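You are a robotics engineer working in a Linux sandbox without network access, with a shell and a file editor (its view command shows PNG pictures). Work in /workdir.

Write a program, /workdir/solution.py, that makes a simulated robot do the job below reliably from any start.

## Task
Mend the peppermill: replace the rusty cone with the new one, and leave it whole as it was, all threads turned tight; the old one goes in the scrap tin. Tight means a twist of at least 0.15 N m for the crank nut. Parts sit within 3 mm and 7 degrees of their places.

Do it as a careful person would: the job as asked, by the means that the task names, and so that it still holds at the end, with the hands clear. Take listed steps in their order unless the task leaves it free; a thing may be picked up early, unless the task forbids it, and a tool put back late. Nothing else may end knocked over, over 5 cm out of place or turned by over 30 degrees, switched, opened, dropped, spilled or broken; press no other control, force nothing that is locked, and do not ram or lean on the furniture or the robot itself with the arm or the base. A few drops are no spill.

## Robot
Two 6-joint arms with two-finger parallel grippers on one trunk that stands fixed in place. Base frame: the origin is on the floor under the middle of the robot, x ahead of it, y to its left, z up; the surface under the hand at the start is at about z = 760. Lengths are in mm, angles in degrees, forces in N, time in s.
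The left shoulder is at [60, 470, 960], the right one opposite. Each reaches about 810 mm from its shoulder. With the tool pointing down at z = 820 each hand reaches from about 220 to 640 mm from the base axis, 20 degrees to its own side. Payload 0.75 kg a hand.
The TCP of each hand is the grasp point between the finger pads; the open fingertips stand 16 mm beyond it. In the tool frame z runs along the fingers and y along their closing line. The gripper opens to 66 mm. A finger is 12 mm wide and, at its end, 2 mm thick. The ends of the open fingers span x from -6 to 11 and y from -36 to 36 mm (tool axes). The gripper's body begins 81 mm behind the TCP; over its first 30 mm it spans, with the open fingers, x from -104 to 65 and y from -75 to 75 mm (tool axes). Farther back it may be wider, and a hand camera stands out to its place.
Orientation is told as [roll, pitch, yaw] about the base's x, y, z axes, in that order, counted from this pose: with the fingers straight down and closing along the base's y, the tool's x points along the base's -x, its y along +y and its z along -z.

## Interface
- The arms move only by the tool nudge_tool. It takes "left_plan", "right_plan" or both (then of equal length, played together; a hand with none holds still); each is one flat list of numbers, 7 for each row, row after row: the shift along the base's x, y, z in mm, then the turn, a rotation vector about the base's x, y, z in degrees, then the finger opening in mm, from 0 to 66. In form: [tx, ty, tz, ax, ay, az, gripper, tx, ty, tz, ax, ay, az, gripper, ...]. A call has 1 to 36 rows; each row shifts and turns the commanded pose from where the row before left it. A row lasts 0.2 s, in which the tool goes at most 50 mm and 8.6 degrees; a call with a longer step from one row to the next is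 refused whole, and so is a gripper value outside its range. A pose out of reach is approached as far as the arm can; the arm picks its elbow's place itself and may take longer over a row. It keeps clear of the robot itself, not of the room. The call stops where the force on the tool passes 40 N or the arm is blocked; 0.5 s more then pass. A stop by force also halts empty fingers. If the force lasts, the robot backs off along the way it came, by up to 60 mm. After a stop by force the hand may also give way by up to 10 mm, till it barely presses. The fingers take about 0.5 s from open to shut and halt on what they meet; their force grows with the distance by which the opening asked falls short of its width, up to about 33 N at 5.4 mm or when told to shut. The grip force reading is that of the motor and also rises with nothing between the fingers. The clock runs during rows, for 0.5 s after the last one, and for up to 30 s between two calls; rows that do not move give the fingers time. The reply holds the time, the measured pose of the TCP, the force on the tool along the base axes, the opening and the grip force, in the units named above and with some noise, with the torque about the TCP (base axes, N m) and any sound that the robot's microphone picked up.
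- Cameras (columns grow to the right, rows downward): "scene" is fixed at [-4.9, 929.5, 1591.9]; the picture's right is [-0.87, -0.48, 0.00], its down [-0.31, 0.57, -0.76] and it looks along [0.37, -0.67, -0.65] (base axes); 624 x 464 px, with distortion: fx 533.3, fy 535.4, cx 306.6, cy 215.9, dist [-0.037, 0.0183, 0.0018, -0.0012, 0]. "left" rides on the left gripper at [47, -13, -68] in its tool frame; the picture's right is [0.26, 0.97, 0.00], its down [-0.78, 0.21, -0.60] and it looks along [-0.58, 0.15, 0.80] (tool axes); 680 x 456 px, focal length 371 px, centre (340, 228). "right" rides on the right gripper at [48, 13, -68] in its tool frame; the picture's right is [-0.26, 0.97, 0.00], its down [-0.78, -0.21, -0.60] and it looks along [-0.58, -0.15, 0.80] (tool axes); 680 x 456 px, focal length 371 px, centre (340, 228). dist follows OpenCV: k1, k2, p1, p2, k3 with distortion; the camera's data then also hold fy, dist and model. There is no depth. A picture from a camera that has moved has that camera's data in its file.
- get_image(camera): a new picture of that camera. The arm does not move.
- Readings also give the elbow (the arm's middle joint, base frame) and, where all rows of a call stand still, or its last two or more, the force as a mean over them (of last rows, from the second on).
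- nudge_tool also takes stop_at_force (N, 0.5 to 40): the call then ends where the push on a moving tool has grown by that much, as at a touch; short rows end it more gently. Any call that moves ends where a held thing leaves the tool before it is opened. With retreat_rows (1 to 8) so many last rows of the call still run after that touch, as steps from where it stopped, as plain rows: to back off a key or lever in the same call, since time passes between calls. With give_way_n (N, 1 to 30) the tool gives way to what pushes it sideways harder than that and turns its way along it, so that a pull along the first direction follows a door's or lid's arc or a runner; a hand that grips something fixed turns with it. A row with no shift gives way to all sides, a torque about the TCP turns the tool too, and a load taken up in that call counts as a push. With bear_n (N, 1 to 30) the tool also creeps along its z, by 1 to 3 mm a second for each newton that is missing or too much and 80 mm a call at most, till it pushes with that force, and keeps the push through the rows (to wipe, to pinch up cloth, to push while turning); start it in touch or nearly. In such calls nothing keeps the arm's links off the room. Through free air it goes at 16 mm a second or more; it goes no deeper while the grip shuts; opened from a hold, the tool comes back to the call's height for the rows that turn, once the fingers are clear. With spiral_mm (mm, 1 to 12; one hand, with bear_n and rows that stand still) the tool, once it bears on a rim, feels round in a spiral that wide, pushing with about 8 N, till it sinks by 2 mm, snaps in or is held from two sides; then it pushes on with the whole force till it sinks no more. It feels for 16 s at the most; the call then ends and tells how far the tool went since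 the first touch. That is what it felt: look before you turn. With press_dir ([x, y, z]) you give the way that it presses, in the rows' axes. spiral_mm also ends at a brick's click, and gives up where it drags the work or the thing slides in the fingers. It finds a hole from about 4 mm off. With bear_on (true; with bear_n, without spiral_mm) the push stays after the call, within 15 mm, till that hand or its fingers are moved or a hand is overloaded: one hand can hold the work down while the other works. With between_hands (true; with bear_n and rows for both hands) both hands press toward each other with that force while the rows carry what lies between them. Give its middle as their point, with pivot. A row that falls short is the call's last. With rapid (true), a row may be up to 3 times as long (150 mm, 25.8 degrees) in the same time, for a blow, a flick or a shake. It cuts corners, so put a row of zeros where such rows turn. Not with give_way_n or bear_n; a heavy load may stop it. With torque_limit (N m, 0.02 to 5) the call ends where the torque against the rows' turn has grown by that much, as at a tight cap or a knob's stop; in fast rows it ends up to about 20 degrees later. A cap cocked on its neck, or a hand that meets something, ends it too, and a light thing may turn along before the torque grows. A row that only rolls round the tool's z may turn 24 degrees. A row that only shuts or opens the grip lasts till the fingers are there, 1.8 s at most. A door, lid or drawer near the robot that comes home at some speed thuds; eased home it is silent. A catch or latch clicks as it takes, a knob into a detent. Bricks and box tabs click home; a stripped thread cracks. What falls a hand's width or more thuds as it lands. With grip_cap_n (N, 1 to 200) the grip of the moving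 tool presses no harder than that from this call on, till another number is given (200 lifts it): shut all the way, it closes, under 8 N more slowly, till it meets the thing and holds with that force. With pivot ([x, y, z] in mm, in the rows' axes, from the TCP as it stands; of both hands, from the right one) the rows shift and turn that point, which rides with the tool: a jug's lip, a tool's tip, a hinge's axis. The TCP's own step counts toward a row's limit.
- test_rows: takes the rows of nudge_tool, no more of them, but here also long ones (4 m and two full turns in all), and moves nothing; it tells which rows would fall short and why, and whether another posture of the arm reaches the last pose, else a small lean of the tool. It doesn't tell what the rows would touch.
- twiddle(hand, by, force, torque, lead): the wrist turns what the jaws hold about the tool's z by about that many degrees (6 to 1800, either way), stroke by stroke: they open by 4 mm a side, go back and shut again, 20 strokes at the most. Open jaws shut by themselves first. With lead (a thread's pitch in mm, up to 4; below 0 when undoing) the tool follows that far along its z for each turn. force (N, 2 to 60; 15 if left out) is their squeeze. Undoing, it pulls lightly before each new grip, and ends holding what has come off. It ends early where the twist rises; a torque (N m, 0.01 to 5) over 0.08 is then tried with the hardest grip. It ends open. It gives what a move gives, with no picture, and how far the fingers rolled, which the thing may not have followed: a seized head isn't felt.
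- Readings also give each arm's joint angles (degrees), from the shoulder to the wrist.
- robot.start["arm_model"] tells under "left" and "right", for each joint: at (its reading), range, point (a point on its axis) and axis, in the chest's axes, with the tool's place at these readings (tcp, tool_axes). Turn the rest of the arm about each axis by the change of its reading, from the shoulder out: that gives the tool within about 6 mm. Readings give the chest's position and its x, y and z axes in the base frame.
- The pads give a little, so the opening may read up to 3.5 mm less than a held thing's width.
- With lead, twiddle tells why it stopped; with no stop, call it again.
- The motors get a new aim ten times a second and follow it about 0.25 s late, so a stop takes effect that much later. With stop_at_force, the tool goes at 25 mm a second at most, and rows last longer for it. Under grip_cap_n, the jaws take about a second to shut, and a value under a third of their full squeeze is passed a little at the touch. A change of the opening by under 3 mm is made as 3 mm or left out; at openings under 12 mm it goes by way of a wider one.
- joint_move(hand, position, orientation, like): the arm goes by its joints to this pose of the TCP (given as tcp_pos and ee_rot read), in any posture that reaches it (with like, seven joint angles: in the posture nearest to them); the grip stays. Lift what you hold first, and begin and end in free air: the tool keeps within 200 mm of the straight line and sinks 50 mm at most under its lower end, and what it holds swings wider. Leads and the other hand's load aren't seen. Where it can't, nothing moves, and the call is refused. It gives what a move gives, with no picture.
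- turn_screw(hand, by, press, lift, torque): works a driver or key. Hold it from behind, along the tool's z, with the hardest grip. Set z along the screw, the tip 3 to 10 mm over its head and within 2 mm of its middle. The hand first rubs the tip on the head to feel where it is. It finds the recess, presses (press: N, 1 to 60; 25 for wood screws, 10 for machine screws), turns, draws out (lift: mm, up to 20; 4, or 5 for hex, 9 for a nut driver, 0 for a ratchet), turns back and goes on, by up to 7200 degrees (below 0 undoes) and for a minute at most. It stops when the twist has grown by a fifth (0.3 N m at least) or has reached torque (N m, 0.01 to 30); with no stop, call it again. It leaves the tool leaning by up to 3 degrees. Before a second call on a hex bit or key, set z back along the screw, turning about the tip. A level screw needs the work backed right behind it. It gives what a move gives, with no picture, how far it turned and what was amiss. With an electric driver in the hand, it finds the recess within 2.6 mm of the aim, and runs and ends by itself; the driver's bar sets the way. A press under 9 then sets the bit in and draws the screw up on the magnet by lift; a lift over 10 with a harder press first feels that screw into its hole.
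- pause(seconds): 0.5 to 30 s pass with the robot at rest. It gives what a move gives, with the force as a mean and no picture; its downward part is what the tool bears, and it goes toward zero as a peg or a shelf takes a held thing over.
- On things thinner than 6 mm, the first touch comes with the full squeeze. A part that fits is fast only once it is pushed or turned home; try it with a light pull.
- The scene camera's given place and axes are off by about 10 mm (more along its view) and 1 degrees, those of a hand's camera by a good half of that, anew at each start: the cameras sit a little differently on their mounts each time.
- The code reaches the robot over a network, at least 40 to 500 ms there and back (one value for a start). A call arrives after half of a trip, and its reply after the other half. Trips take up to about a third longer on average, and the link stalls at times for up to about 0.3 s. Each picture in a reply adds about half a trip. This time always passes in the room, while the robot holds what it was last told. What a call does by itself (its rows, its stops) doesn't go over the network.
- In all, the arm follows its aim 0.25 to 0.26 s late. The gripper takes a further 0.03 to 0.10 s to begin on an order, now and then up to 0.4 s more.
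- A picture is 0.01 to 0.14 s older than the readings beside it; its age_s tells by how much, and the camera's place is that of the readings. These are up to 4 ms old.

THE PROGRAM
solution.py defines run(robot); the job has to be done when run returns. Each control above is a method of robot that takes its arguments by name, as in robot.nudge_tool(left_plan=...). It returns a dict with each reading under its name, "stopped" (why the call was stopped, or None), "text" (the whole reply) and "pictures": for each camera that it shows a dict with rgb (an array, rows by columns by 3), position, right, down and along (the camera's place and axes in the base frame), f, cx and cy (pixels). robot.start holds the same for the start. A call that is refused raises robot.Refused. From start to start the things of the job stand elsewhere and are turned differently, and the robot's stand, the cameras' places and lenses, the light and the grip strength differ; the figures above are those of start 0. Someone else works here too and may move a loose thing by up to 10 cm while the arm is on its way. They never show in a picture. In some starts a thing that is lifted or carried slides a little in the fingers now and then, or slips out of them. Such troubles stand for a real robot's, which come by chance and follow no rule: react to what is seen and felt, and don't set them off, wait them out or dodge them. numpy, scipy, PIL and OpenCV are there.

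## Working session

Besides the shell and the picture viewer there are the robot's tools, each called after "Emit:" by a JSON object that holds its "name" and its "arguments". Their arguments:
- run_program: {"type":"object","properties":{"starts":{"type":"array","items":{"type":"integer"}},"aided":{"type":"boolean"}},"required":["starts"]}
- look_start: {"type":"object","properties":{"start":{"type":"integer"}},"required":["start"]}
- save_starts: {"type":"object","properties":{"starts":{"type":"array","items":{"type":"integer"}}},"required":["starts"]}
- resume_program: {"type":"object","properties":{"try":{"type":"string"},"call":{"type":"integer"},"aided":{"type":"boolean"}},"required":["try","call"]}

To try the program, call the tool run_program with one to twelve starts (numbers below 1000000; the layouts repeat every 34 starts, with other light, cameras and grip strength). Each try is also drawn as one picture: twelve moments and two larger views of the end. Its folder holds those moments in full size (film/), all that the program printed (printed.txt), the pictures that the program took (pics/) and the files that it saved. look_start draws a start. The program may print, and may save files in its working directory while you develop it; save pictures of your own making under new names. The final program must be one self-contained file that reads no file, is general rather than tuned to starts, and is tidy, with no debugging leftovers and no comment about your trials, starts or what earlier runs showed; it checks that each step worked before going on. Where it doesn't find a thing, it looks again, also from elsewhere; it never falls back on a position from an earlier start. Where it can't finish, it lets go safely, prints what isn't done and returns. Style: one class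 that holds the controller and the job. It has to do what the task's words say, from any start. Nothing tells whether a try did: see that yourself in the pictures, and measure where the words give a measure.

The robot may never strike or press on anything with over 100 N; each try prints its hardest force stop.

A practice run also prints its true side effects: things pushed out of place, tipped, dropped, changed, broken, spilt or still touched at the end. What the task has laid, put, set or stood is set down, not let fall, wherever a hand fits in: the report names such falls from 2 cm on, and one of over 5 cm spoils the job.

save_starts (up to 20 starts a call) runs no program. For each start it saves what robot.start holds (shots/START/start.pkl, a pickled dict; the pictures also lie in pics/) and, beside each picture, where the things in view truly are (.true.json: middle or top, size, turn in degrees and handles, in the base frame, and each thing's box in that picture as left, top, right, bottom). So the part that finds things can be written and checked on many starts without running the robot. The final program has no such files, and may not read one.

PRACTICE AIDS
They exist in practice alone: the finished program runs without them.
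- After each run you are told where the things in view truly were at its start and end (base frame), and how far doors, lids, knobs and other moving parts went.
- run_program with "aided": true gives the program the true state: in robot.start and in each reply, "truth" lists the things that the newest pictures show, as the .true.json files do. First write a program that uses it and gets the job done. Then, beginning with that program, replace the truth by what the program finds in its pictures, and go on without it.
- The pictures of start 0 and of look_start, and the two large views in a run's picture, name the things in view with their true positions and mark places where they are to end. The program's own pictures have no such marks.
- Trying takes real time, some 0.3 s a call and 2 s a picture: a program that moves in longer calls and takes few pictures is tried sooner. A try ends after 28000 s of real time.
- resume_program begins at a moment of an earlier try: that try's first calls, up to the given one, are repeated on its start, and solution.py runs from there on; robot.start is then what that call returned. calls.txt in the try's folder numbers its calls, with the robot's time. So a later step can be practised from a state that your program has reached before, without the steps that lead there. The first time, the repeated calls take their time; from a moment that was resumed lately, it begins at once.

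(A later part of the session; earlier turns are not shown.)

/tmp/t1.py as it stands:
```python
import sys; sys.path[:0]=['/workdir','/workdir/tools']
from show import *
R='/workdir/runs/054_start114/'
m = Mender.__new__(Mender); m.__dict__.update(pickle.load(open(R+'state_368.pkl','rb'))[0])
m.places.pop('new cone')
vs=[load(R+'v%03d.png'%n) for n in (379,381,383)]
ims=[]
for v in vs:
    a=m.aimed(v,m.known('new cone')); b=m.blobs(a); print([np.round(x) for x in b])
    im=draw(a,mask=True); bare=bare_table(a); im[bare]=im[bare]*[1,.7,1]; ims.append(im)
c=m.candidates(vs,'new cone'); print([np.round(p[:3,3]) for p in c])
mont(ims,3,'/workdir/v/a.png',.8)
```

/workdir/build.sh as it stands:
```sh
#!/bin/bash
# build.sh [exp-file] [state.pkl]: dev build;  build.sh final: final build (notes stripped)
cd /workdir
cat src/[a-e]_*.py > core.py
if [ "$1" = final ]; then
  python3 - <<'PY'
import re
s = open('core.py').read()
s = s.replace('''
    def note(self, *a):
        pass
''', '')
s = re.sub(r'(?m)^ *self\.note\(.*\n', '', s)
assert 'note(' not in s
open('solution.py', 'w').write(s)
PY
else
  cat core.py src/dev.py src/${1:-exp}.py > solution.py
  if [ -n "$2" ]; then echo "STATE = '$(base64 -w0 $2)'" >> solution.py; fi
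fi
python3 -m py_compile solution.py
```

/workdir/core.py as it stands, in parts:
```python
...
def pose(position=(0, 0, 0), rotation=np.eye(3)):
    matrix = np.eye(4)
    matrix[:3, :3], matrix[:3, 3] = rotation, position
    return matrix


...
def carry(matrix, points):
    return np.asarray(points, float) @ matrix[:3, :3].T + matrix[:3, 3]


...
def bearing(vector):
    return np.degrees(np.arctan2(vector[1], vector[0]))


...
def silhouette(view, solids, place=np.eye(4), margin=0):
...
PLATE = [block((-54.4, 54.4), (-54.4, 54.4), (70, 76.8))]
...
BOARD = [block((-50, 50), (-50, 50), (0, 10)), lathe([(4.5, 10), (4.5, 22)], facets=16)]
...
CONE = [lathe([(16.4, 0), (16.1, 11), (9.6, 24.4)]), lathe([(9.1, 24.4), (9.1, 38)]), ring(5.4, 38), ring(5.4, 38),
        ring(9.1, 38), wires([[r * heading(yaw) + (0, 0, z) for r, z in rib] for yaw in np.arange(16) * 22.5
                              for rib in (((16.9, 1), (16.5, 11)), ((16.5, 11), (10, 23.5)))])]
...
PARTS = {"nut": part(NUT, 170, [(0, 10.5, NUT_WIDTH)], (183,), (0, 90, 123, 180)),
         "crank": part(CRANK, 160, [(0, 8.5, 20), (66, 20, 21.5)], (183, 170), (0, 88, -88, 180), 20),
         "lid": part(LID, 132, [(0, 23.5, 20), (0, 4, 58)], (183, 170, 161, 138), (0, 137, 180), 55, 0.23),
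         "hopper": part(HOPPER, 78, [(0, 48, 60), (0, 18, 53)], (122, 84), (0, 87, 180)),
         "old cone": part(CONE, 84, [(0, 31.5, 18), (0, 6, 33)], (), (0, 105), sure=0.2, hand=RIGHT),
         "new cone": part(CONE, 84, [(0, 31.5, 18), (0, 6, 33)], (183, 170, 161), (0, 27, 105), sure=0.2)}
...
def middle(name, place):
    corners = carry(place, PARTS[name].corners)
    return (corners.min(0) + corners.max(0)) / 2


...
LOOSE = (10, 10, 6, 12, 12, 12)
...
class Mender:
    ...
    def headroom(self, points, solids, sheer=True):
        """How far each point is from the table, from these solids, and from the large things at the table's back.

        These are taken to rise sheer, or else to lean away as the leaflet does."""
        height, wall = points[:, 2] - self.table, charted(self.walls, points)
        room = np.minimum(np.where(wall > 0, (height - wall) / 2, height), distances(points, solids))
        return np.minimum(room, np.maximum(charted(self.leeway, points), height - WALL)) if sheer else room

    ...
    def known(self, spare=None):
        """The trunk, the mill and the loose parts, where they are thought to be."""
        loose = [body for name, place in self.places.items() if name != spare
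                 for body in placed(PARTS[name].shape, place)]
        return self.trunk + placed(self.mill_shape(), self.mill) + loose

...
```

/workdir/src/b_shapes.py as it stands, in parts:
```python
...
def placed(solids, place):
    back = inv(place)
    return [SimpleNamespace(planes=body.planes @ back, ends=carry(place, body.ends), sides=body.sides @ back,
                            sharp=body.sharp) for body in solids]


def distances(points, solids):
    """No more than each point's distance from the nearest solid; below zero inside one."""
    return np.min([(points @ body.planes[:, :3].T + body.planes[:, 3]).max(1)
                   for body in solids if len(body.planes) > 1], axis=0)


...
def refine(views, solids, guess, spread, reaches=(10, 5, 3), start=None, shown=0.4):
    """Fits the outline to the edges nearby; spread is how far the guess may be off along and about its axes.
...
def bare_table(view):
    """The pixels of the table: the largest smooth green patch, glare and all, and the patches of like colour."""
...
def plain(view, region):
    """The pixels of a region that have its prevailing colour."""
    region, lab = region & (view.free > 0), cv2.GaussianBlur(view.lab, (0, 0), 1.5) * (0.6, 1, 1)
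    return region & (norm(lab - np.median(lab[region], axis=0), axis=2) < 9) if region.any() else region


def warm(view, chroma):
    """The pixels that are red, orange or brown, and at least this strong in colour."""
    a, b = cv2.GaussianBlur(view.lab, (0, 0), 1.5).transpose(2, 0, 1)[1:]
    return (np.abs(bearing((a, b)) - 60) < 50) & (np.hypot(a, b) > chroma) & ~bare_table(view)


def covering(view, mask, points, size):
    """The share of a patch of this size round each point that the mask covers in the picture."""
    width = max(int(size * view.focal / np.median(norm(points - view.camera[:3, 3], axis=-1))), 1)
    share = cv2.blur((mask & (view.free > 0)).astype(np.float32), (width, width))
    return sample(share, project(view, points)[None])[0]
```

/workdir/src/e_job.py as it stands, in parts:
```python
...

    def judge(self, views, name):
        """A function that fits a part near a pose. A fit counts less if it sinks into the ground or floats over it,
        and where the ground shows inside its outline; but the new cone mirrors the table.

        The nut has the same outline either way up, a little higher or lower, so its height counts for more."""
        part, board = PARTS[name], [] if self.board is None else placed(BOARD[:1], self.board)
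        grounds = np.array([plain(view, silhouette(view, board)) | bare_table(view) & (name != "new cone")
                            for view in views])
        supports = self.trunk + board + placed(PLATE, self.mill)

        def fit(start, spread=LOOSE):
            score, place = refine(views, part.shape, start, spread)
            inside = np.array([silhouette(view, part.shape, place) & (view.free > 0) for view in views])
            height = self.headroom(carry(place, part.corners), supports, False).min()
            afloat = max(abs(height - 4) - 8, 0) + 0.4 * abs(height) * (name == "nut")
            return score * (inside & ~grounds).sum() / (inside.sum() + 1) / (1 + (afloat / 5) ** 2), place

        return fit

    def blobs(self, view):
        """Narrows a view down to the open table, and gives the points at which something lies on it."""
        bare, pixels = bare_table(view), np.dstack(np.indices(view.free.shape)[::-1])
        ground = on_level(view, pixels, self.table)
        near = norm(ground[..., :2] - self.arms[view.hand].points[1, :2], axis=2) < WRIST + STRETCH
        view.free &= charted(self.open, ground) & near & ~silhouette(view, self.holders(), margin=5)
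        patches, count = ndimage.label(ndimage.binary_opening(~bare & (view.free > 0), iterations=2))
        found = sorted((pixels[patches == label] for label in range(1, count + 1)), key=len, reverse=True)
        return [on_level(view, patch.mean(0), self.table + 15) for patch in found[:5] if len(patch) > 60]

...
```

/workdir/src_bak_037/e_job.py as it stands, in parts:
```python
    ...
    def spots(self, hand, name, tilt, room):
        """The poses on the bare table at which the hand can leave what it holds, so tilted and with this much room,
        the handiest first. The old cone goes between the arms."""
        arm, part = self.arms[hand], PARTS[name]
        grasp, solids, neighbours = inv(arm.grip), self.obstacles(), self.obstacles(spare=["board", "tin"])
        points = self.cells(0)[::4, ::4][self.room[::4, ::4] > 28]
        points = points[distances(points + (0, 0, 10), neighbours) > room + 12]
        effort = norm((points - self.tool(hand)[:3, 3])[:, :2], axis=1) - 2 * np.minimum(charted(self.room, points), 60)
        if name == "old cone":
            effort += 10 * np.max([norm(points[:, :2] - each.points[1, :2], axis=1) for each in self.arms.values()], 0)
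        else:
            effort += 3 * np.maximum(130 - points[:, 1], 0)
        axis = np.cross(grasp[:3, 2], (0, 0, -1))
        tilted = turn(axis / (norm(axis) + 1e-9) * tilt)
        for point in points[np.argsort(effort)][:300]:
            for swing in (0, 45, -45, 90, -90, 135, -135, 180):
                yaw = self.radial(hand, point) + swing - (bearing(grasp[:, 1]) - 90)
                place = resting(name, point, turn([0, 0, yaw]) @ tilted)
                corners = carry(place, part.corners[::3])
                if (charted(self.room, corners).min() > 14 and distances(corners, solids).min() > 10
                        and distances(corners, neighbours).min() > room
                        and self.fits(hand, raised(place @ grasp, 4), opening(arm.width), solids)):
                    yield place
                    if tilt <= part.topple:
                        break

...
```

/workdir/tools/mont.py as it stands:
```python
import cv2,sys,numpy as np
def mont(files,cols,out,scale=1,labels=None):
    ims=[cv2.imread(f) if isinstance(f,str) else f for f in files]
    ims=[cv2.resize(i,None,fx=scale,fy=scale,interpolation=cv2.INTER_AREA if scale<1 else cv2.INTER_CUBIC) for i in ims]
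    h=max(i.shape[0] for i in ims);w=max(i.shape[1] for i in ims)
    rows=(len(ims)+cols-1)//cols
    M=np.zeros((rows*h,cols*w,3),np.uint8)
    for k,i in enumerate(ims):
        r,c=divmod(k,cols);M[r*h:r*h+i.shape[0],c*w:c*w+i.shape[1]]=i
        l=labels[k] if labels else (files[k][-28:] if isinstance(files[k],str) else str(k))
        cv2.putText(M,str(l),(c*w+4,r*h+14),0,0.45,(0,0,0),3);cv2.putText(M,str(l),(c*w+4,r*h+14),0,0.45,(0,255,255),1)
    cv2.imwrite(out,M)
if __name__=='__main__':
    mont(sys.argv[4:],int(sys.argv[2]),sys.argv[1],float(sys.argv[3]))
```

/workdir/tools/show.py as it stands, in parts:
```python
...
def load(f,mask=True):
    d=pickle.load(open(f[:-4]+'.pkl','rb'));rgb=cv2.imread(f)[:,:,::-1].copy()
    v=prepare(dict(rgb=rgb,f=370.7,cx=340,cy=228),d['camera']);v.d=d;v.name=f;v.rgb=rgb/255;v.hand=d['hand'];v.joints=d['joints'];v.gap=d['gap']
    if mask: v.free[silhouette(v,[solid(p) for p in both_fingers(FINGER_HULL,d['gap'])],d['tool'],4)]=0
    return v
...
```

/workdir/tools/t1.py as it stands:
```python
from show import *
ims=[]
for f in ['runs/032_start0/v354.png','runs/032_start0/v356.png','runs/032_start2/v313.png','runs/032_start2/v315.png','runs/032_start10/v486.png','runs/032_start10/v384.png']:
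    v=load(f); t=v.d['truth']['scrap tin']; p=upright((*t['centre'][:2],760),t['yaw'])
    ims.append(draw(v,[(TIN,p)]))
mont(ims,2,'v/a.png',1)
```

View /workdir/v/a.png

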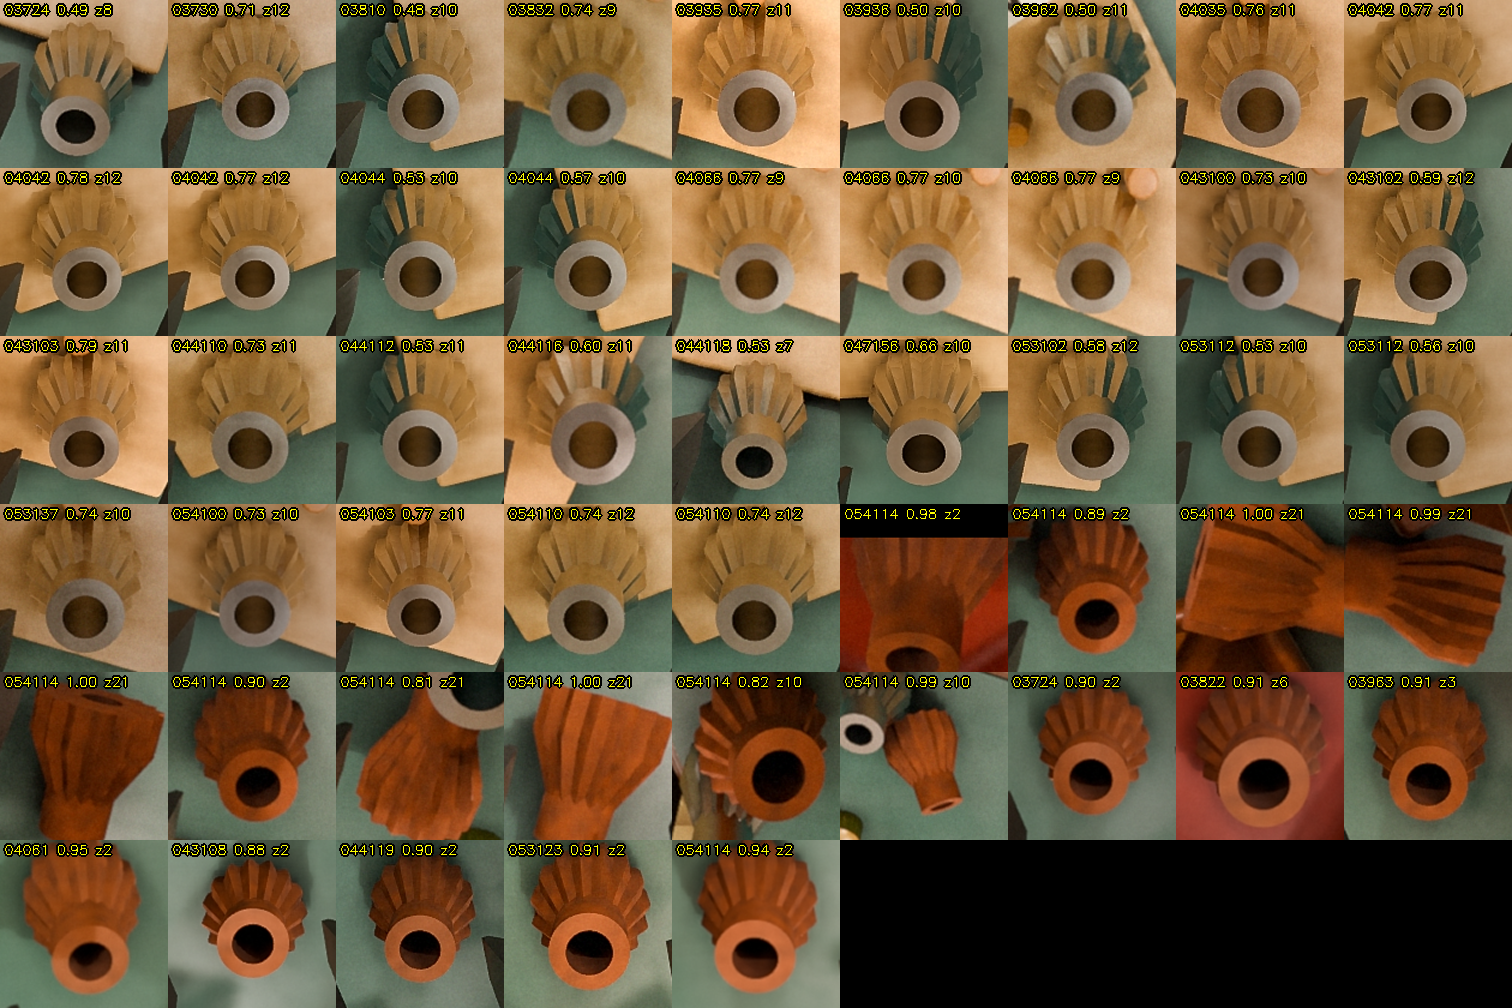

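```bash
cd /workdir && cat > /tmp/t5.py <<'E'
import sys,re; sys.path[:0]=['/workdir','/workdir/tools']
from show import *
rows=pickle.load(open('/tmp/cones.pkl','rb'))
out={'old cone':[],'new cone':[]}
for x in rows:
    name=x[0]
    if x[1]=='054_start114' and x[2]>440: name='old cone'
    v=load(x[7]); ins=silhouette(v,CONE,x[8])&(v.free>0)
    a, b = cv2.GaussianBlur(v.lab, (0, 0), 1.5).transpose(2, 0, 1)[1:]
    hue=bearing((a,b)); ch=np.hypot(a,b)
    out[name].append([(a>t)[ins].mean() for t in (10,12,14,16)]+[((a>8)&(a>k*b))[ins].mean() for k in (.35,.42,.5)])
for k,v in out.items(): print(k,len(v)); print(np.percentile(v,[0,2,10,50,90,98,100],axis=0).T)
E
python3 /tmp/t5.py
```

```text
old cone 96
[[0.78 0.81 0.85 0.89 0.94 0.98 1.  ]
 [0.76 0.78 0.82 0.87 0.92 0.98 0.99]
 [0.75 0.75 0.78 0.84 0.91 0.97 0.98]
 [0.65 0.7  0.74 0.8  0.89 0.96 0.96]
 [0.79 0.84 0.87 0.91 0.96 0.99 1.  ]
 [0.78 0.84 0.87 0.9  0.95 0.98 1.  ]
 [0.77 0.82 0.86 0.89 0.94 0.98 1.  ]]
new cone 127
[[0.   0.   0.   0.   0.18 0.63 0.69]
 [0.   0.   0.   0.   0.01 0.3  0.55]
 [0.   0.   0.   0.   0.   0.05 0.17]
 [0.   0.   0.   0.   0.   0.02 0.04]
 [0.   0.   0.   0.   0.02 0.11 0.14]
 [0.   0.   0.   0.   0.   0.09 0.14]
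 [0.   0.   0.   0.   0.   0.06 0.13]]
```

```bash
cd /workdir && python3 - <<'E'
import re
p='src/b_shapes.py'; s=open(p).read()
old=s[s.index('def warm(view, chroma):'):s.index('def covering(')]
new='''def tints(view):
    """How red and how yellow each pixel is."""
    return cv2.GaussianBlur(view.lab, (0, 0), 1.5).transpose(2, 0, 1)[1:]


def warm(view, chroma):
    """The pixels that are red, orange or brown, and at least this strong in colour."""
    red, yellow = tints(view)
    return (np.abs(bearing((red, yellow)) - 60) < 50) & (np.hypot(red, yellow) > chroma) & ~bare_table(view)


def unlike(view, name):
    """The pixels whose colour cannot be this part's. The cones differ by the rust alone; the new one mirrors the table."""
    red, yellow = tints(view)
    rusty = (red > 8) & (red > 0.42 * yellow)
    return rusty if name == "new cone" else ~ndimage.binary_fill_holes(rusty) if name == "old cone" else bare_table(view)


'''
new=new.replace('''"""The pixels whose colour cannot be this part's. The cones differ by the rust alone; the new one mirrors the table."""''','''"""The pixels whose colour cannot be this part's. The old cone is rusty; the new one mirrors the table."""''')
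new=new.replace('''    return rusty if name == "new cone" else ~ndimage.binary_fill_holes(rusty) if name == "old cone" else bare_table(view)
''','''    if name == "old cone":
        return ~ndimage.binary_fill_holes(rusty)
    return rusty if name == "new cone" else bare_table(view)
''')
open(p,'w').write(s.replace(old,new))
p='src/e_job.py'; s=open(p).read()
old=s[s.index('    def judge('):s.index('    def blobs(')]
new='''    def judge(self, views, name):
        """A function that fits a part near a pose. A fit counts less if it sinks into the ground or floats over it, if
        little of it shows, and where the wrong colour shows inside its outline; inside another thing it counts nothing.

        The nut has the same outline either way up, a little higher or lower, so its height counts for more."""
        part, board = PARTS[name], [] if self.board is None else placed(BOARD[:1], self.board)
        free = np.array([view.free > 0 for view in views])
        likely = free & ~np.array([plain(view, silhouette(view, board)) | unlike(view, name) for view in views])
        supports, others = self.trunk + board + placed(PLATE, self.mill), self.known(spare=name)

        def fit(start, spread=LOOSE):
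            score, place = refine(views, part.shape, start, spread)
            inside = np.array([silhouette(view, part.shape, place) for view in views])
            share = (inside & likely).sum() / max((inside & free).sum(), 0.3 * inside.sum(), 1)
            height = self.headroom(carry(place, part.corners), supports, False).min()
            afloat = max(abs(height - 4) - 8, 0) + 0.4 * abs(height) * (name == "nut")
            apart = distances(middle(name, place)[None], others)[0] > 0
            return score * share * apart / (1 + (afloat / 5) ** 2), place

        return fit

'''
open(p,'w').write(s.replace(old,new))
E
./build.sh; python3 /tmp/t1.py; grep -v '^== saved\|settle' runs/054_start110/log.txt | cut -c1-150 | sed -n '1,400p' | awk '/INJ/{f=1} f' | head -60
```

```text
[array([306., 321., 773.])]
[array([307., 332., 773.]), array([261., 211., 773.])]
[array([303., 337., 773.]), array([342., 867., 773.]), array([426., 276., 773.]), array([285., 328., 773.]), array([479., 254., 773.])]
[array([302., 338., 761.]), array([428., 406., 772.]), array([295., 206., 780.])]
#322 INJECTED DROP old cone at [  17.3 -265.3   47. ]
#325 TROUBLE injected drop
#332 mill  0.55 [-1.2  0.2  0.8  0.   0.1 -0. ]
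#338 tin  0.51 [ 517.4 -209.5  758.9] yaw 88 tilt 3
#343 examine old cone 0.19 [ 505.6 -170.   780.2] yaw -94 tilt 118
#353 examine old cone 0.48 [ 311.9 -174.   779.7] yaw 91 tilt 107
#356 hover old cone 0.38 [ 310.9 -173.   781.6] yaw 90 tilt 108
#363 closed old cone 0.00 err [-0.2 -0.3 -0.1 -0.3  0.1  0.1] F [-0.9, 0.4, -0.3] gap 18.2
#365 grip old cone 0.33 [-3.2 -0.2 -0.7 -2.2 -1.9  0.5]
#367 grip old cone 0.31 [-0.1 -0.1  0.   0.4 -0.2 -0. ]
#371 down old cone 0.00 err [ 1.1  0.6 -0.6  0.   0.1  0.1] F [2.1, 0.8, 4.1] gap 18.2
#379 examine old cone 0.38 [ 503.5 -205.9  784.3] yaw 114 tilt 109
#384 tin  0.47 [ 517.8 -209.7  758.4] yaw 88 tilt 3
#390 examine new cone 0.29 [501.5 255.9 770. ] yaw 2 tilt 0
#393 hover new cone 0.31 [501.3 255.8 771.5] yaw 3 tilt 0
#400 closed new cone 0.00 err [ 0.3  0.2  1.4 -0.2 -0.1  0. ] F [3.9, -1.9, 0.1] gap 16.9
#402 grip new cone 0.42 [ 0.8 -0.4 -0.1 -0.3 -0.8  2.7]
#403 INJECTED DROP new cone at [ 51.9 160.1 106.7]
#406 TROUBLE injected drop
#412 mill  0.55 [-0.4  0.   0.1  0.1  0.1 -0. ]
#417 examine new cone 0.31 [500.9 256.6 769.9] yaw 5 tilt 0
#420 hover new cone 0.31 [500.5 256.3 771.4] yaw 6 tilt 0
#425 closed new cone 0.00 err [-1.1  0.2 -1.4  0.   0.6  0.2] F [-0.3, -0.4, -0.5] gap 16.9
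#427 grip new cone 0.41 [-0.3 -0.5 -0.1 -0.1 -0.5  0.2]
#429 grip new cone 0.45 [ 0.2 -0.1 -0.2 -0.  -0.2  0.2]
#429 mill  0.61 [ 0.1  0.2 -0.2  0.1  0.   0.2]
#433 aimed new cone 0.00 err [ 0.   0.4  1.9  0.  -0.2  0.1] F [-5.4, 7.6, -4.6] gap 16.9
#439 lowered new cone 1.07 err [ 0.4  0.5  1.1 -0.1 -0.2  0.1] F [-2.1, 2.1, 12.4] gap 16.9
#444 shaft new cone 0.32 [ 0.5  0.3  3.2 -2.7  0.5 -0.1]
#444 mill  0.44 [ 0.7 -1.4 -0.4 -0.3  0.1 -0.1]
#444 shaft new cone 0.31 [ 0.1  0.2  2.4 -2.4 -0.2 -0.2]
#449 examine hopper 0.52 [388.6 468.7 759.7] yaw -135 tilt 0
#452 hover hopper 0.71 [388.6 468.7 759.7] yaw -135 tilt 0
#457 closed hopper 0.00 err [ 0.3  0.4  0.1  0.2 -0.1 -0.2] F [0.1, 0.8, -0.5] gap 59.3
#459 grip hopper 0.69 [-0.3  0.3  0.1 -0.2 -0.3  0.1]
#461 grip hopper 0.61 [ 0.1 -0.   0.  -0.  -0.1  0.2]
#461 mill  0.43 [-0.9  0.3  0.4  0.1  0.1 -0. ]
#466 aimed hopper 0.00 err [ 0.3  0.1 -0.1  0.4 -0.2 -0.1] F [6.8, -6.0, 1.7] gap 59.3
#469 lowered hopper 0.00 err [-0.3  0.1 -0.6  0.2 -0.  -0.1] F [0.2, 0.9, 0.7] gap 59.3
#474 shaft hopper 0.64 [ 0.   0.2 -0.1  0.4  0.1 -0. ]
#474 mill  0.57 [ 0.3 -0.8 -0.  -0.3 -0.  -0.1]
#474 shaft hopper 0.64 [-0.1  0.1 -0.3  0.4 -0.  -0. ]
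#479 examine lid 0.50 [466.2 387.9 760.2] yaw -43 tilt 0
#482 hover lid 0.60 [466.4 388.  760.2] yaw -43 tilt 0
#487 closed lid 0.00 err [-0.7  0.5  0.3 -0.1  0.1  0.4] F [1.1, -0.3, -0.4] gap 18.6
#489 grip lid 0.61 [-0.4  0.3 -0.2 -0.1  0.  -1.2]
#490 INJECTED DROP lid at [  3.2 129.7 211.5]
  #491 nudge_tool ['heard: thud']
#493 TROUBLE injected drop
#499 mill  0.54 [-0.4  0.8 -0.7  0.2 -0.   0.2]
#504 examine lid 0.49 [453.2 224.6 769.8] yaw 0 tilt 0
#507 hover lid 0.64 [453.3 225.1 769.7] yaw 0 tilt 0
#512 closed lid 0.00 err [ 0.9  0.7 -0.2  0.1 -0.3  0. ] F [-0.3, 0.1, 0.3] gap 18.6
#514 grip lid 0.63 [ 0.6  0.9 -0.1 -0.1 -0.2  0.3]
#516 grip lid 0.66 [-0.   0.1  0.1  0.1 -0.1  0.1]
#516 mill  0.74 [ 0.3  0.4  0.8  0.3 -0.2  0.1]
#519 aimed lid 0.00 err [ 0.3 -0.1  1.3 -0.3 -0.2 -0.1] F [7.8, -9.0, 1.2] gap 18.6
#525 lowered lid 0.00 err [ 0.6  0.1 -0.2 -0.2 -0.1 -0. ] F [7.7, -6.7, 5.7] gap 18.6
#530 shaft lid 0.48 [0.2 0.1 0.3 0.1 0.4 0. ]
#530 mill  0.43 [-0.1  0.9 -0.2  0.2  0.2  0.1]
```

```bash
cd /workdir && grep -v '^== saved\|settle' runs/054_start110/log.txt | cut -c1-150 | awk '/#530 shaft/{f=1} f' | head -40;  grep -v '^== saved\|settle' runs/054_start110/log.txt | grep -i 'crank' | head -12 | cut -c1-150; tail -2 runs/054_start110/log.txt | cut -c1-700; python3 - <<'E'
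import pickle,numpy as np,glob
last=None
for f in sorted(glob.glob('runs/054_start110/v*.pkl'),key=lambda f:int(f.split('/v')[-1][:-4])):
    d=pickle.load(open(f,'rb')); t=d['truth'].get('mill crank'); m=d['truth'].get('peppermill')
    c=(tuple(np.round(np.array(t['centre'])/3)*3) if t else None, int(m['yaw']/4)*4 if m else None)
    if c!=last: print(f[-9:],c)
    last=c
E
```

```text
#530 shaft lid 0.48 [0.2 0.1 0.3 0.1 0.4 0. ]
#530 mill  0.43 [-0.1  0.9 -0.2  0.2  0.2  0.1]
#530 shaft lid 0.48 [-0.1 -0.2  0.3  0.2  0.2  0. ]
#535 examine crank 0.10 [298.4 398.6 769.6] yaw -90 tilt 87
#545 examine crank 0.05 [419.   97.7 890.9] yaw -83 tilt 152
#549 examine crank 0.21 [387.3 125.2 849.8] yaw -89 tilt 87
#553 examine crank 0.13 [404.4 161.  848.5] yaw 3 tilt 82
#565 examine crank 0.14 [423.5 201.2 771.4] yaw 102 tilt 81
#569 examine crank 0.17 [433.3  38.  814.4] yaw 1 tilt 90
#573 examine crank 0.16 [427.9  34.8 829.4] yaw 3 tilt 94
#573 TROUBLE the crank was not found
#577 mill  0.49 [-0.7  0.4  0.3  0.3  0.1 -0.2]
#579 shaft crank 0.08 [ 0.  -0.1 -0.1 -0.2 -0.4  1. ]
#579 mill  0.47 [-0.7  1.  -0.   0.3  0.3  0. ]
#592 examine crank 0.03 [463.   35.9 827.3] yaw -178 tilt 88
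#596 examine crank 0.14 [356.8  34.7 844.9] yaw 2 tilt 89
#600 examine crank 0.16 [289.6  94.3 763. ] yaw -96 tilt 63
#612 examine crank 0.17 [ 489.3 -150.9  775. ] yaw -1 tilt 74
#616 examine crank 0.20 [ 639.6 -555.8  774.2] yaw -177 tilt 20
#620 examine crank 0.24 [ 418.6 -566.1  784.5] yaw 179 tilt 105
#620 TROUBLE the crank was not found
#625 mill  0.49 [-0.5  0.9  0.2  0.2  0.1 -0. ]
#627 shaft crank 0.10 [-0.1 -0.   7.1  0.5  0.7  0. ]
#627 mill  0.47 [ 0.3  0.7  0.1  0.2  0.2 -0.1]
#640 examine crank 0.04 [501.7 216.1 778.9] yaw -175 tilt 111
#644 examine crank 0.13 [419.5 220.6 769.6] yaw 102 tilt 82
#656 examine crank 0.17 [ 556.9 -164.2  781.3] yaw 180 tilt 164
#660 examine crank 0.25 [ 547.6 -256.2  795.1] yaw 94 tilt 163
#664 examine crank 0.11 [ 318.9 -546.9  771.3] yaw -3 tilt 91
#664 TROUBLE the crank was not found
#669 mill  0.50 [-0.5  0.2 -0.3  0.3  0.1  0.1]
#671 shaft crank 0.05 [0.  0.  0.1 1.4 0.1 0.4]
#671 mill  0.44 [-0.9  1.3  0.3  0.3  0.3  0. ]
#684 examine crank 0.14 [423.6 201.2 772. ] yaw 102 tilt 81
#688 examine crank 0.17 [487.7  41.3 834.5] yaw -176 tilt 83
#692 examine crank 0.32 [473.9 156.5 766.4] yaw -179 tilt 63
#697 examine crank 0.28 [480.1 148.4 849.4] yaw 180 tilt 168
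#707 examine crank 0.25 [ 471.5 -247.9  766.8] yaw 96 tilt 103
#711 examine crank 0.15 [410.5 295.5 762.9] yaw -79 tilt 80
#716 examine crank 0.19 [500.2 106.4 873.3] yaw -123 tilt 178
#224 closed crank 0.00 err [ 0.5  2.6  2.1  0.3 -0.2  0.1] F [6.8, -5.4, 4.5] gap 23.4
#228 grip crank 0.18 [ 0.5 -1.6 -1.8  2.6 -4.8  6.3]
#230 grip crank 0.37 [-5.6 -2.  12.5 15.1 49.3  0.6]
#235 down crank 0.00 err [ 0.  -0.6  0.1 -0.   0.2 -0.1] F [0.7, -1.8, 2.4] gap 19.4
#535 examine crank 0.10 [298.4 398.6 769.6] yaw -90 tilt 87
#545 examine crank 0.05 [419.   97.7 890.9] yaw -83 tilt 152
#549 examine crank 0.21 [387.3 125.2 849.8] yaw -89 tilt 87
#553 examine crank 0.13 [404.4 161.  848.5] yaw 3 tilt 82
#565 examine crank 0.14 [423.5 201.2 771.4] yaw 102 tilt 81
#569 examine crank 0.17 [433.3  38.  814.4] yaw 1 tilt 90
#573 examine crank 0.16 [427.9  34.8 829.4] yaw 3 tilt 94
#573 TROUBLE the crank was not found
     truth peppermill [450  95 851] y2 t0; new cone [450 101 863] y112 t0; brass hopper [449 100 868] y-89 t0; hopper lid [450 100 906] y6 t0; mill crank [787 284  45] y-46 t91; crank nut [355 280 770] y127 t0; spares board [466 271 771] y-78 t0; scrap tin [ 518 -203  772] y-91 t0; peppermill leaflet [771  99 893] y-91 t0; rusty cone [ 520 -193  778] y-76 t107; crisper box [825 606 846] y-90 t0; nutcracker [873 391 789] y-88 t0;
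== saved 1424 end 03:29:09
/v005.pkl ((np.float64(444.0), np.float64(66.0), np.float64(939.0)), -112)
/v092.pkl ((np.float64(444.0), np.float64(69.0), np.float64(936.0)), -112)
/v103.pkl ((np.float64(444.0), np.float64(69.0), np.float64(936.0)), -108)
/v118.pkl ((np.float64(441.0), np.float64(69.0), np.float64(936.0)), -108)
/v127.pkl ((np.float64(441.0), np.float64(69.0), np.float64(933.0)), -108)
/v193.pkl ((np.float64(486.0), np.float64(111.0), np.float64(933.0)), 16)
/v226.pkl ((np.float64(486.0), np.float64(105.0), np.float64(939.0)), 16)
/v228.pkl ((np.float64(486.0), np.float64(96.0), np.float64(960.0)), 0)
/v230.pkl ((np.float64(354.0), np.float64(402.0), np.float64(801.0)), 0)
/v241.pkl ((np.float64(786.0), np.float64(285.0), np.float64(45.0)), 0)
```

```bash
cd /workdir && grep -v 'settle' runs/054_start110/log.txt | cut -c1-150 | awk '/#241/{exit} 1' | head -90; python3 - <<'E'
import pickle,numpy as np,glob
last=None
for f in sorted(glob.glob('runs/054_start110/v*.pkl'),key=lambda f:int(f.split('/v')[-1][:-4])):
    n=int(f.split('/v')[-1][:-4])
    if n<50 or n>245: continue
    d=pickle.load(open(f,'rb')); t=d['truth'].get('mill crank'); m=d['truth'].get('peppermill')
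    print(n,np.round(t['centre']),round(t['yaw']),round(t['tilt']),np.round(m['centre']),round(m['yaw']),'| mine',np.round(d['mill'][:3,3]),round(np.degrees(np.arctan2(d['mill'][1,0],d['mill'][0,0]))))
E
```

```text
== saved 38 {'old cone': 0.0, 'hopper': 0.0, 'lid': 0.0, 'crank': 0.0, 'nut': 0.0} 02:26:31
#50 examine new cone 0.30 [501.9 255.7 769.6] yaw 3 tilt 0
== saved 50 {'old cone': 0.0, 'hopper': 0.0, 'lid': 0.0, 'crank': 0.0, 'nut': 0.0} 02:27:29
#53 mill  0.74 [-0.1  0.2 -0.3  0.1  0.1 -0.1]
#58 mill  0.68 [-0.2  0.2 -0.2  0.   0.   0. ]
#58 shaft nut 0.51 [0.  0.  0.2 0.3 0.1 0.1]
#63 nut  0.17 err [ 0.6 -0.5  2.1  0.1 -0.4 -0.1] F [9.3, -10.4, 5.4] gap 21.7
#65 moments 0.00 -17
#69 mill  0.68 [-0.3  0.5 -0.2  0.2  0.1  0.1]
#69 shaft nut 0.50 [-0.1  0.   0.1  0.4  0.3  0.1]
#76 nut  0.06 err [-0.2  0.8  2.   0.3 -0.3  0.1] F [9.1, -8.9, 6.5] gap 21.5
#78 moments 0.00 -10
#82 mill  0.66 [ 0.2  0.2  0.  -0.1 -0.2  0. ]
#82 shaft nut 0.45 [ 0.  -0.1  0.1  0.5  0.  -0. ]
#86 nut  0.09 err [-0.4  0.1 -1.4  0.5 -0.2 -0.2] F [2.1, -1.1, 0.5] gap 22.8
#92 mill  0.63 [-0.8  2.8  0.2 -0.1 -0.2  2.2]
#92 shaft nut 0.48 [ 0.1  0.   1.4  1.   0.2 -0. ]
#97 nut  1.43 err [-0.5 -0.   1.2  0.3  0.   0. ] F [8.3, -7.9, 6.0] gap 22.6
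#103 mill  0.65 [ 0.   0.5  0.2 -0.1 -0.1  0.8]
#103 shaft nut 0.50 [ 0.1  0.1  2.3  0.5  0.4 -0. ]
#105 nut  2.34 err [-1.7  0.9 -0.8  0.4  0.6  0.3] F [4.5, -4.7, 1.7] gap 22.2
#112 nut  2.34 err [ 0.2  1.   0.1  0.5 -0.1 -0. ] F [1.6, 0.1, 0.8] gap 22.0
#118 mill  0.66 [ 0.2  0.7 -0.1 -0.1 -0.1  0.1]
#118 shaft nut 0.48 [ 0.1  0.1  3.1  0.8  0.1 -0. ]
#121 nut  3.09 err [-0.3  0.5  0.9  0.2 -0.2 -0.1] F [-7.3, 6.3, -0.3] gap 21.7
#127 mill  0.65 [ 0.3 -0.2  0.  -0.1 -0.1  0.1]
#127 shaft nut 0.50 [ 0.1  0.   3.9  0.5  0.5 -0. ]
#132 nut  3.92 err [ 0.5  0.1 -0.   0.2 -0.1 -0.1] F [-0.7, 2.0, -0.3] gap 21.5
#138 mill  0.66 [ 0.1 -0.4 -0.1 -0.1 -0.1 -0. ]
#138 shaft nut 0.49 [ 0.1  0.   4.5  1.   0.1 -0. ]
#148 nut  4.53 err [-0.4  0.7  0.8  0.4 -0.1 -0.1] F [-3.6, 3.2, -0.1] gap 21.5
#154 mill  0.67 [ 0.4  0.1  0.1 -0.2 -0.1  0.1]
#154 shaft nut 0.44 [ 0.1 -0.2  5.   0.8 -0.  -0. ]
#157 nut  5.03 err [ 0.  -0.2 -0.3  0.2 -0.2  0. ] F [-9.3, 9.3, -1.1] gap 21.5
#163 mill  0.68 [ 0.1 -0.6 -0.1 -0.2 -0.1  0.1]
#163 shaft nut 0.52 [ 0.1 -0.1  6.   1.2  0.1  0. ]
#167 nut  6.03 err [ 0.2  0.3 -0.7  0.1 -0.2  0.1] F [-5.6, 4.7, -0.5] gap 21.7
#173 mill  0.67 [ 0.4 -0.5  0.  -0.1 -0.1  0.1]
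#173 shaft nut 0.45 [ 0.2 -0.1  6.2  0.9  0.3  0. ]
#178 nut  6.22 err [ 0.4 -0.1 -2.   0.1 -0.1 -0.1] F [2.0, -1.4, 0.3] gap 21.5
#184 mill  0.67 [-0.  -0.   0.1 -0.1 -0.1 -0.1]
#184 shaft nut 0.49 [ 0.2  0.1  6.8  0.7 -0.  -0. ]
#186 nut  6.83 err [ 0.6 -0.2 -1.5 -0.1  0.   0. ] F [6.4, -5.9, 2.5] gap 21.7
== saved 193 {'old cone': 0.0, 'hopper': 0.0, 'lid': 0.0, 'crank': 0.0, 'nut': 6.0} 02:33:13
#196 mill  0.39 [-1.6 -1.6 -0.   0.1  0.  -0.1]
#202 closed nut 0.00 err [ 1.  -0.7 -1.2 -0.4 -0.2 -0.2] F [10.4, -10.4, 5.2] gap 21.5
#204 mill  0.40 [ 0.2 -0.1  0.  -0.  -0.   0.2]
#206 grip nut 0.60 [ 0.4 -0.1 -0.2  0.3  0.4 -0.1]
#208 grip nut 0.58 [ 0.  -0.1 -0.  -0.2 -0.2 -0.1]
#211 down nut 0.00 err [ 0.4  0.7 -0.1 -0.2 -0.1  0.3] F [-1.8, 1.5, 6.7] gap 21.3
== saved 214 {'old cone': 0.0, 'hopper': 0.0, 'lid': 0.0, 'crank': 0.0} 02:33:50
#217 mill  0.38 [-0.2 -0.2 -0.2 -0.  -0.  13.7]
#224 closed crank 0.00 err [ 0.5  2.6  2.1  0.3 -0.2  0.1] F [6.8, -5.4, 4.5] gap 23.4
#226 mill  0.60 [ 1.  -0.  -0.1 -0.1 -0.2 22.2]
#228 grip crank 0.18 [ 0.5 -1.6 -1.8  2.6 -4.8  6.3]
#230 grip crank 0.37 [-5.6 -2.  12.5 15.1 49.3  0.6]
#235 down crank 0.00 err [ 0.  -0.6  0.1 -0.   0.2 -0.1] F [0.7, -1.8, 2.4] gap 19.4
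  #237 nudge_tool ['heard: thud']
== saved 238 {'old cone': 0.0, 'hopper': 0.0, 'lid': 0.0} 02:34:49
50 [443.  66. 938.] -114 0 [451.  99. 851.] -114 | mine [456.  92. 759.] -114
53 [443.  66. 938.] -114 0 [451.  99. 851.] -114 | mine [456.  92. 759.] -114
58 [443.  66. 938.] -114 0 [451.  99. 851.] -114 | mine [456.  92. 759.] -114
69 [443.  66. 938.] -114 0 [451.  99. 851.] -114 | mine [456.  92. 759.] -114
82 [443.  66. 938.] -114 0 [451.  99. 851.] -114 | mine [456.  92. 759.] -114
92 [444.  68. 937.] -109 2 [450. 102. 851.] -112 | mine [455.  92. 759.] -114
103 [444.  68. 936.] -108 5 [449. 103. 851.] -111 | mine [454.  95. 759.] -112
118 [442.  69. 935.] -110 7 [449. 104. 851.] -111 | mine [454.  96. 759.] -111
127 [441.  69. 934.] -111 9 [448. 104. 851.] -111 | mine [453.  97. 759.] -111
138 [441.  68. 934.] -111 11 [448. 104. 851.] -111 | mine [453.  97. 759.] -111
154 [441.  69. 933.] -111 11 [448. 104. 851.] -111 | mine [453.  97. 759.] -111
163 [441.  69. 933.] -110 11 [448. 104. 851.] -111 | mine [453.  97. 759.] -111
173 [441.  69. 933.] -110 11 [448. 104. 851.] -111 | mine [453.  97. 759.] -111
184 [441.  69. 933.] -110 11 [448. 104. 851.] -111 | mine [453.  97. 759.] -111
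193 [486. 110. 934.] 16 11 [454.  94. 851.] 16 | mine [453.  97. 759.] -111
196 [486. 110. 934.] 16 11 [454.  94. 851.] 16 | mine [453.  97. 759.] -111
204 [486. 110. 934.] 16 11 [454.  94. 851.] 16 | mine [451.  95. 759.] -111
206 [486. 110. 934.] 16 11 [454.  94. 851.] 16 | mine [451.  95. 759.] -110
208 [486. 110. 934.] 16 11 [454.  94. 851.] 16 | mine [451.  95. 759.] -110
217 [486. 110. 934.] 16 11 [454.  94. 851.] 16 | mine [451.  95. 759.] -110
226 [487. 104. 938.] 6 4 [454.  94. 851.] 16 | mine [451.  95. 759.] -97
228 [485.  97. 960.] -4 2 [450.  95. 851.] 2 | mine [451.  95. 759.] -75
230 [355. 401. 802.] 72 1 [450.  95. 851.] 2 | mine [451.  95. 759.] -75
241 [787. 284.  45.] -46 91 [450.  95. 851.] 2 | mine [451.  95. 759.] -75
```

```bash
cd /workdir && python3 - <<'E'
import pickle,numpy as np
np.set_printoptions(suppress=True,precision=1,linewidth=200)
C=pickle.load(open('runs/054_start110/calls.pkl','rb'))
for n,k,a,r in C:
    if 163<=n<=193:
        p=np.array(a.get('left_plan',[0]*7)).reshape(-1,7)
        print(n,k[:5],len(p),p.sum(0)[:6],p[-1,6],'t',r['t'],np.array(r['left_tcp_pos']),np.array(r['left_ee_rot']),'j6',r['left_joint angles'][6],'F',r['left_ft_force'],'M',r['left_moment'][2],r['left_finger_gap'])
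for n in (163,173,184,193):
    d=pickle.load(open('runs/054_start110/v%03d.pkl'%n,'rb')); t=d['truth']['crank nut']; print(n,t['centre'],t['yaw'],t['tilt'])
E
python3 tools/mont.py v/a.png 3 0.7 runs/054_start110/v173.png runs/054_start110/v184.png runs/054_start110/v193.png
```

```text
Traceback (most recent call last):
  File "<stdin>", line 7, in <module>
KeyError: 't'
```

View /workdir/v/a.png

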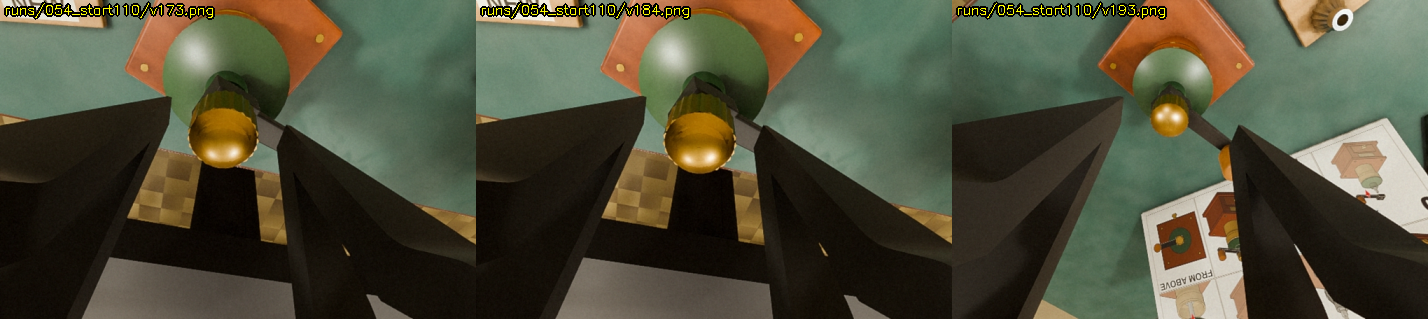

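```bash
cd /workdir && python3 - <<'E'
import pickle,numpy as np
np.set_printoptions(suppress=True,precision=1,linewidth=200)
C=pickle.load(open('runs/054_start110/calls.pkl','rb'))
for n,k,a,r in C:
    if 165<=n<=193 and 't' in r:
        p=np.array(a.get('left_plan',[0]*7)).reshape(-1,7)
        print(n,k[:5],len(p),p.sum(0)[:6],p[-1,6],'t',r['t'],np.array(r['left_tcp_pos']),np.array(r['left_ee_rot']),'j6',r['left_joint angles'][6],'F',r['left_ft_force'],'M',r['left_moment'][2],r['left_finger_gap'])
for n in (163,173,184,193):
    d=pickle.load(open('runs/054_start110/v%03d.pkl'%n,'rb')); t=d['truth']['crank nut']; print(n,t['centre'],t['yaw'],t['tilt'])
E
```

```text
165 nudge 3 [ 2.  -1.8  4.1 -0.6 -0.6 -0.1] 40.0 t 353.6 [455.2 102.3 958.1] [  -1.5    0.8 -178.3] j6 -134.9 F [-5.3, 4.4, -3.4] M -0.04 40.5
166 nudge 1 [-0.3  0.9 -1.5  0.3  0.1  0. ] 40.0 t 354.4 [456.  101.4 956.7] [  -1.2    1.  -178.3] j6 -134.9 F [9.1, -8.1, 2.6] M 0.0 40.5
167 nudge 2 [0. 0. 0. 0. 0. 0.] 0.0 t 355.6 [455.2 102.4 956.9] [  -1.5    0.8 -178.3] j6 -134.9 F [-5.6, 4.7, -0.5] M 0.0 21.7
168 nudge 14 [  0.    0.    0.7 -10.3  -0.5 269.8] 0.0 t 359.2 [454.6 102.3 957.7] [-0.7 -1.5 91. ] j6 134.4 F [-4.8, 6.0, -0.1] M -0.09 21.5
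169 nudge 1 [-0.6  0.  -1.1  0.   0.1 -0.7] 0.0 t 360.0 [455.1 101.8 957.3] [-0.8 -1.3 91. ] j6 134.4 F [10.6, -11.1, 4.6] M -0.01 21.5
170 nudge 2 [0. 0. 0. 0. 0. 0.] 40.0 t 362.0 [455.3 102.1 957.3] [-0.9 -1.4 91. ] j6 134.4 F [-3.7, 3.2, -1.1] M -0.04 39.5
171 nudge 36 [   0.6   -0.8    1.8    9.9    0.  -269.4] 40.0 t 369.8 [455.  101.5 959.9] [  -1.3    0.8 -178.1] j6 -134.6 F [-3.4, 2.5, -3.4] M 0.12 39.5
172 nudge 2 [0. 0. 0. 0. 0. 0.] 40.0 t 370.8 [455.1 101.5 960. ] [  -1.3    0.9 -178.1] j6 -134.7 F [-4.2, 2.5, -1.7] M 0.11 39.5
174 nudge 6 [-0.2  0.1  0.5  0.1 -0.2 -0.1] 40.0 t 372.8 [456.2 102.1 960. ] [  -1.4    1.1 -178.5] j6 -135.1 F [-0.7, 0.7, -0.2] M 0.14 39.5
175 nudge 6 [ 0.6  0.2  0.  -0.  -0.1  0.1] 40.0 t 374.6 [454.9 101.4 961. ] [  -1.2    0.8 -178.5] j6 -135.1 F [-3.2, 3.2, -2.1] M 0.0 39.5
176 nudge 6 [-0.5 -0.3 -9.6  0.7  0.9  0. ] 40.0 t 376.5 [455.4 101.6 958.2] [  -1.5    0.8 -178.5] j6 -135.1 F [-4.8, 4.9, -0.6] M 0.02 39.5
177 nudge 1 [ 0.3  0.1  7.1 -0.5 -0.7  0. ] 40.0 t 377.2 [456.  101.5 956.2] [  -1.4    0.9 -178.5] j6 -135.1 F [9.7, -8.7, 3.0] M 0.0 39.5
178 nudge 2 [0. 0. 0. 0. 0. 0.] 0.0 t 378.4 [455.5 101.9 955.8] [  -1.5    0.7 -178.5] j6 -135.1 F [2.0, -1.4, 0.3] M 0.01 21.5
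179 nudge 14 [  0.    0.    0.7 -10.1  -0.8 269.8] 0.0 t 381.8 [455.7 101.3 960.4] [-0.9 -1.3 90.8] j6 134.2 F [4.0, -3.5, 3.4] M -0.06 21.5
180 nudge 1 [ 0.2 -0.3  1.5 -0.2 -0.1 -0.7] 0.0 t 382.6 [455.3 100.9 960.4] [-0.7 -1.2 90.8] j6 134.2 F [-2.2, 2.3, -1.7] M 0.09 21.5
181 nudge 2 [0. 0. 0. 0. 0. 0.] 40.0 t 383.8 [456.7 100.9 960.5] [-1.1 -1.2 90.8] j6 134.2 F [6.7, -5.2, 2.5] M -0.01 40.5
182 nudge 36 [  -1.6    1.3   -4.9   10.1    1.  -269.2] 40.0 t 391.7 [454.3 102.6 957.1] [  -1.6    0.5 -178.3] j6 -134.9 F [-1.8, 1.2, -0.9] M 0.1 40.5
183 nudge 2 [0. 0. 0. 0. 0. 0.] 40.0 t 392.7 [454.4 102.2 957.1] [  -1.4    0.5 -178.4] j6 -135.0 F [1.5, -1.3, -0.2] M 0.12 40.5
185 nudge 1 [ 0.4 -0.4  1.6 -0.3 -0.2  0.2] 40.0 t 393.9 [454.1 102.4 957.2] [  -1.5    0.5 -178.4] j6 -135.0 F [1.2, 0.1, 0.3] M 0.05 40.5
186 nudge 2 [0. 0. 0. 0. 0. 0.] 0.0 t 395.1 [455.5 102.  956.9] [  -1.3    0.6 -178.4] j6 -135.0 F [6.4, -5.9, 2.5] M -0.03 21.7
187 nudge 14 [  0.    0.    0.7  -8.7  -0.2 269.9] 0.0 t 398.5 [453.4 100.3 957.2] [-0.5 -1.3 90.7] j6 134.2 F [8.2, -6.8, 2.1] M -0.06 21.7
188 nudge 1 [-1.  -1.9 -0.6 -0.1 -0.  -0.9] 0.0 t 399.3 [452.8 100.2 957.3] [-0.3 -1.3 90.7] j6 134.2 F [-3.7, 3.7, 0.7] M 0.07 21.7
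189 nudge 2 [0. 0. 0. 0. 0. 0.] 40.0 t 400.9 [453.1  99.8 957. ] [-0.4 -1.1 90.6] j6 134.2 F [4.3, -3.6, 1.5] M 0.05 39.7
190 nudge 20 [   1.2    2.5    0.4    4.6    0.1 -134.2] 40.0 t 405.6 [453.7 101.8 959.1] [  1.5   0.7 -43.4] j6 0.1 F [-0.5, 1.7, 0.2] M 0.09 39.7
191 nudge 6 [ 0.1 -0.6 24.5  0.2  0.4  0.4] 40.0 t 407.4 [454.  101.3 987.3] [  1.5   0.9 -43.3] j6 0.1 F [-11.5, 10.5, -3.7] M 0.0 39.7
192 nudge 6 [-25.1  24.3  50.5  -0.7  -0.7   1.5] 40.0 t 409.2 [ 431.1  122.4 1029.5] [  1.4   0.5 -42.5] j6 0.8 F [10.6, -10.5, 3.8] M -0.12 39.7
163 [454.0, 102.0, 946.0] 21.0 0
173 [454.0, 102.0, 946.0] -70.0 0
184 [454.0, 102.0, 946.0] -159.0 0
193 [452.0, 101.0, 946.0] 107.0 0
```

```bash
cd /workdir && python3 - <<'E'
import pickle
C=pickle.load(open('runs/054_start110/calls.pkl','rb'))
plan=[a for n,k,a,r in C if n==187][0]['left_plan']
open('solution.py','w').write('''
import numpy as np
PLAN=%r
def run(robot):
    def show(r):
        T={t['name']:t for t in robot.get_image(camera='scene')['truth']}
        print(r.get('left_tcp_pos'),r.get('left_ee_rot'),r.get('left_ft_force'),r.get('left_moment'),[(T[n]['centre'],T[n]['yaw'],T[n]['tilt']) for n in ('peppermill','crank nut') if n in T])
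    show(robot.start)
    P=np.array(PLAN).reshape(-1,7)
    for k in range(0,14,2):
        show(robot.nudge_tool(left_plan=P[k:k+2].ravel().tolist()))
'''%plan)
E
grep -n '^ *18[5-8]' runs/054_start110/calls.txt | cut -c1-160
```

```text
185:185 393.9 s nudge_tool
186:186 395.1 s nudge_tool
187:187 398.5 s nudge_tool
188:188 399.3 s nudge_tool
```

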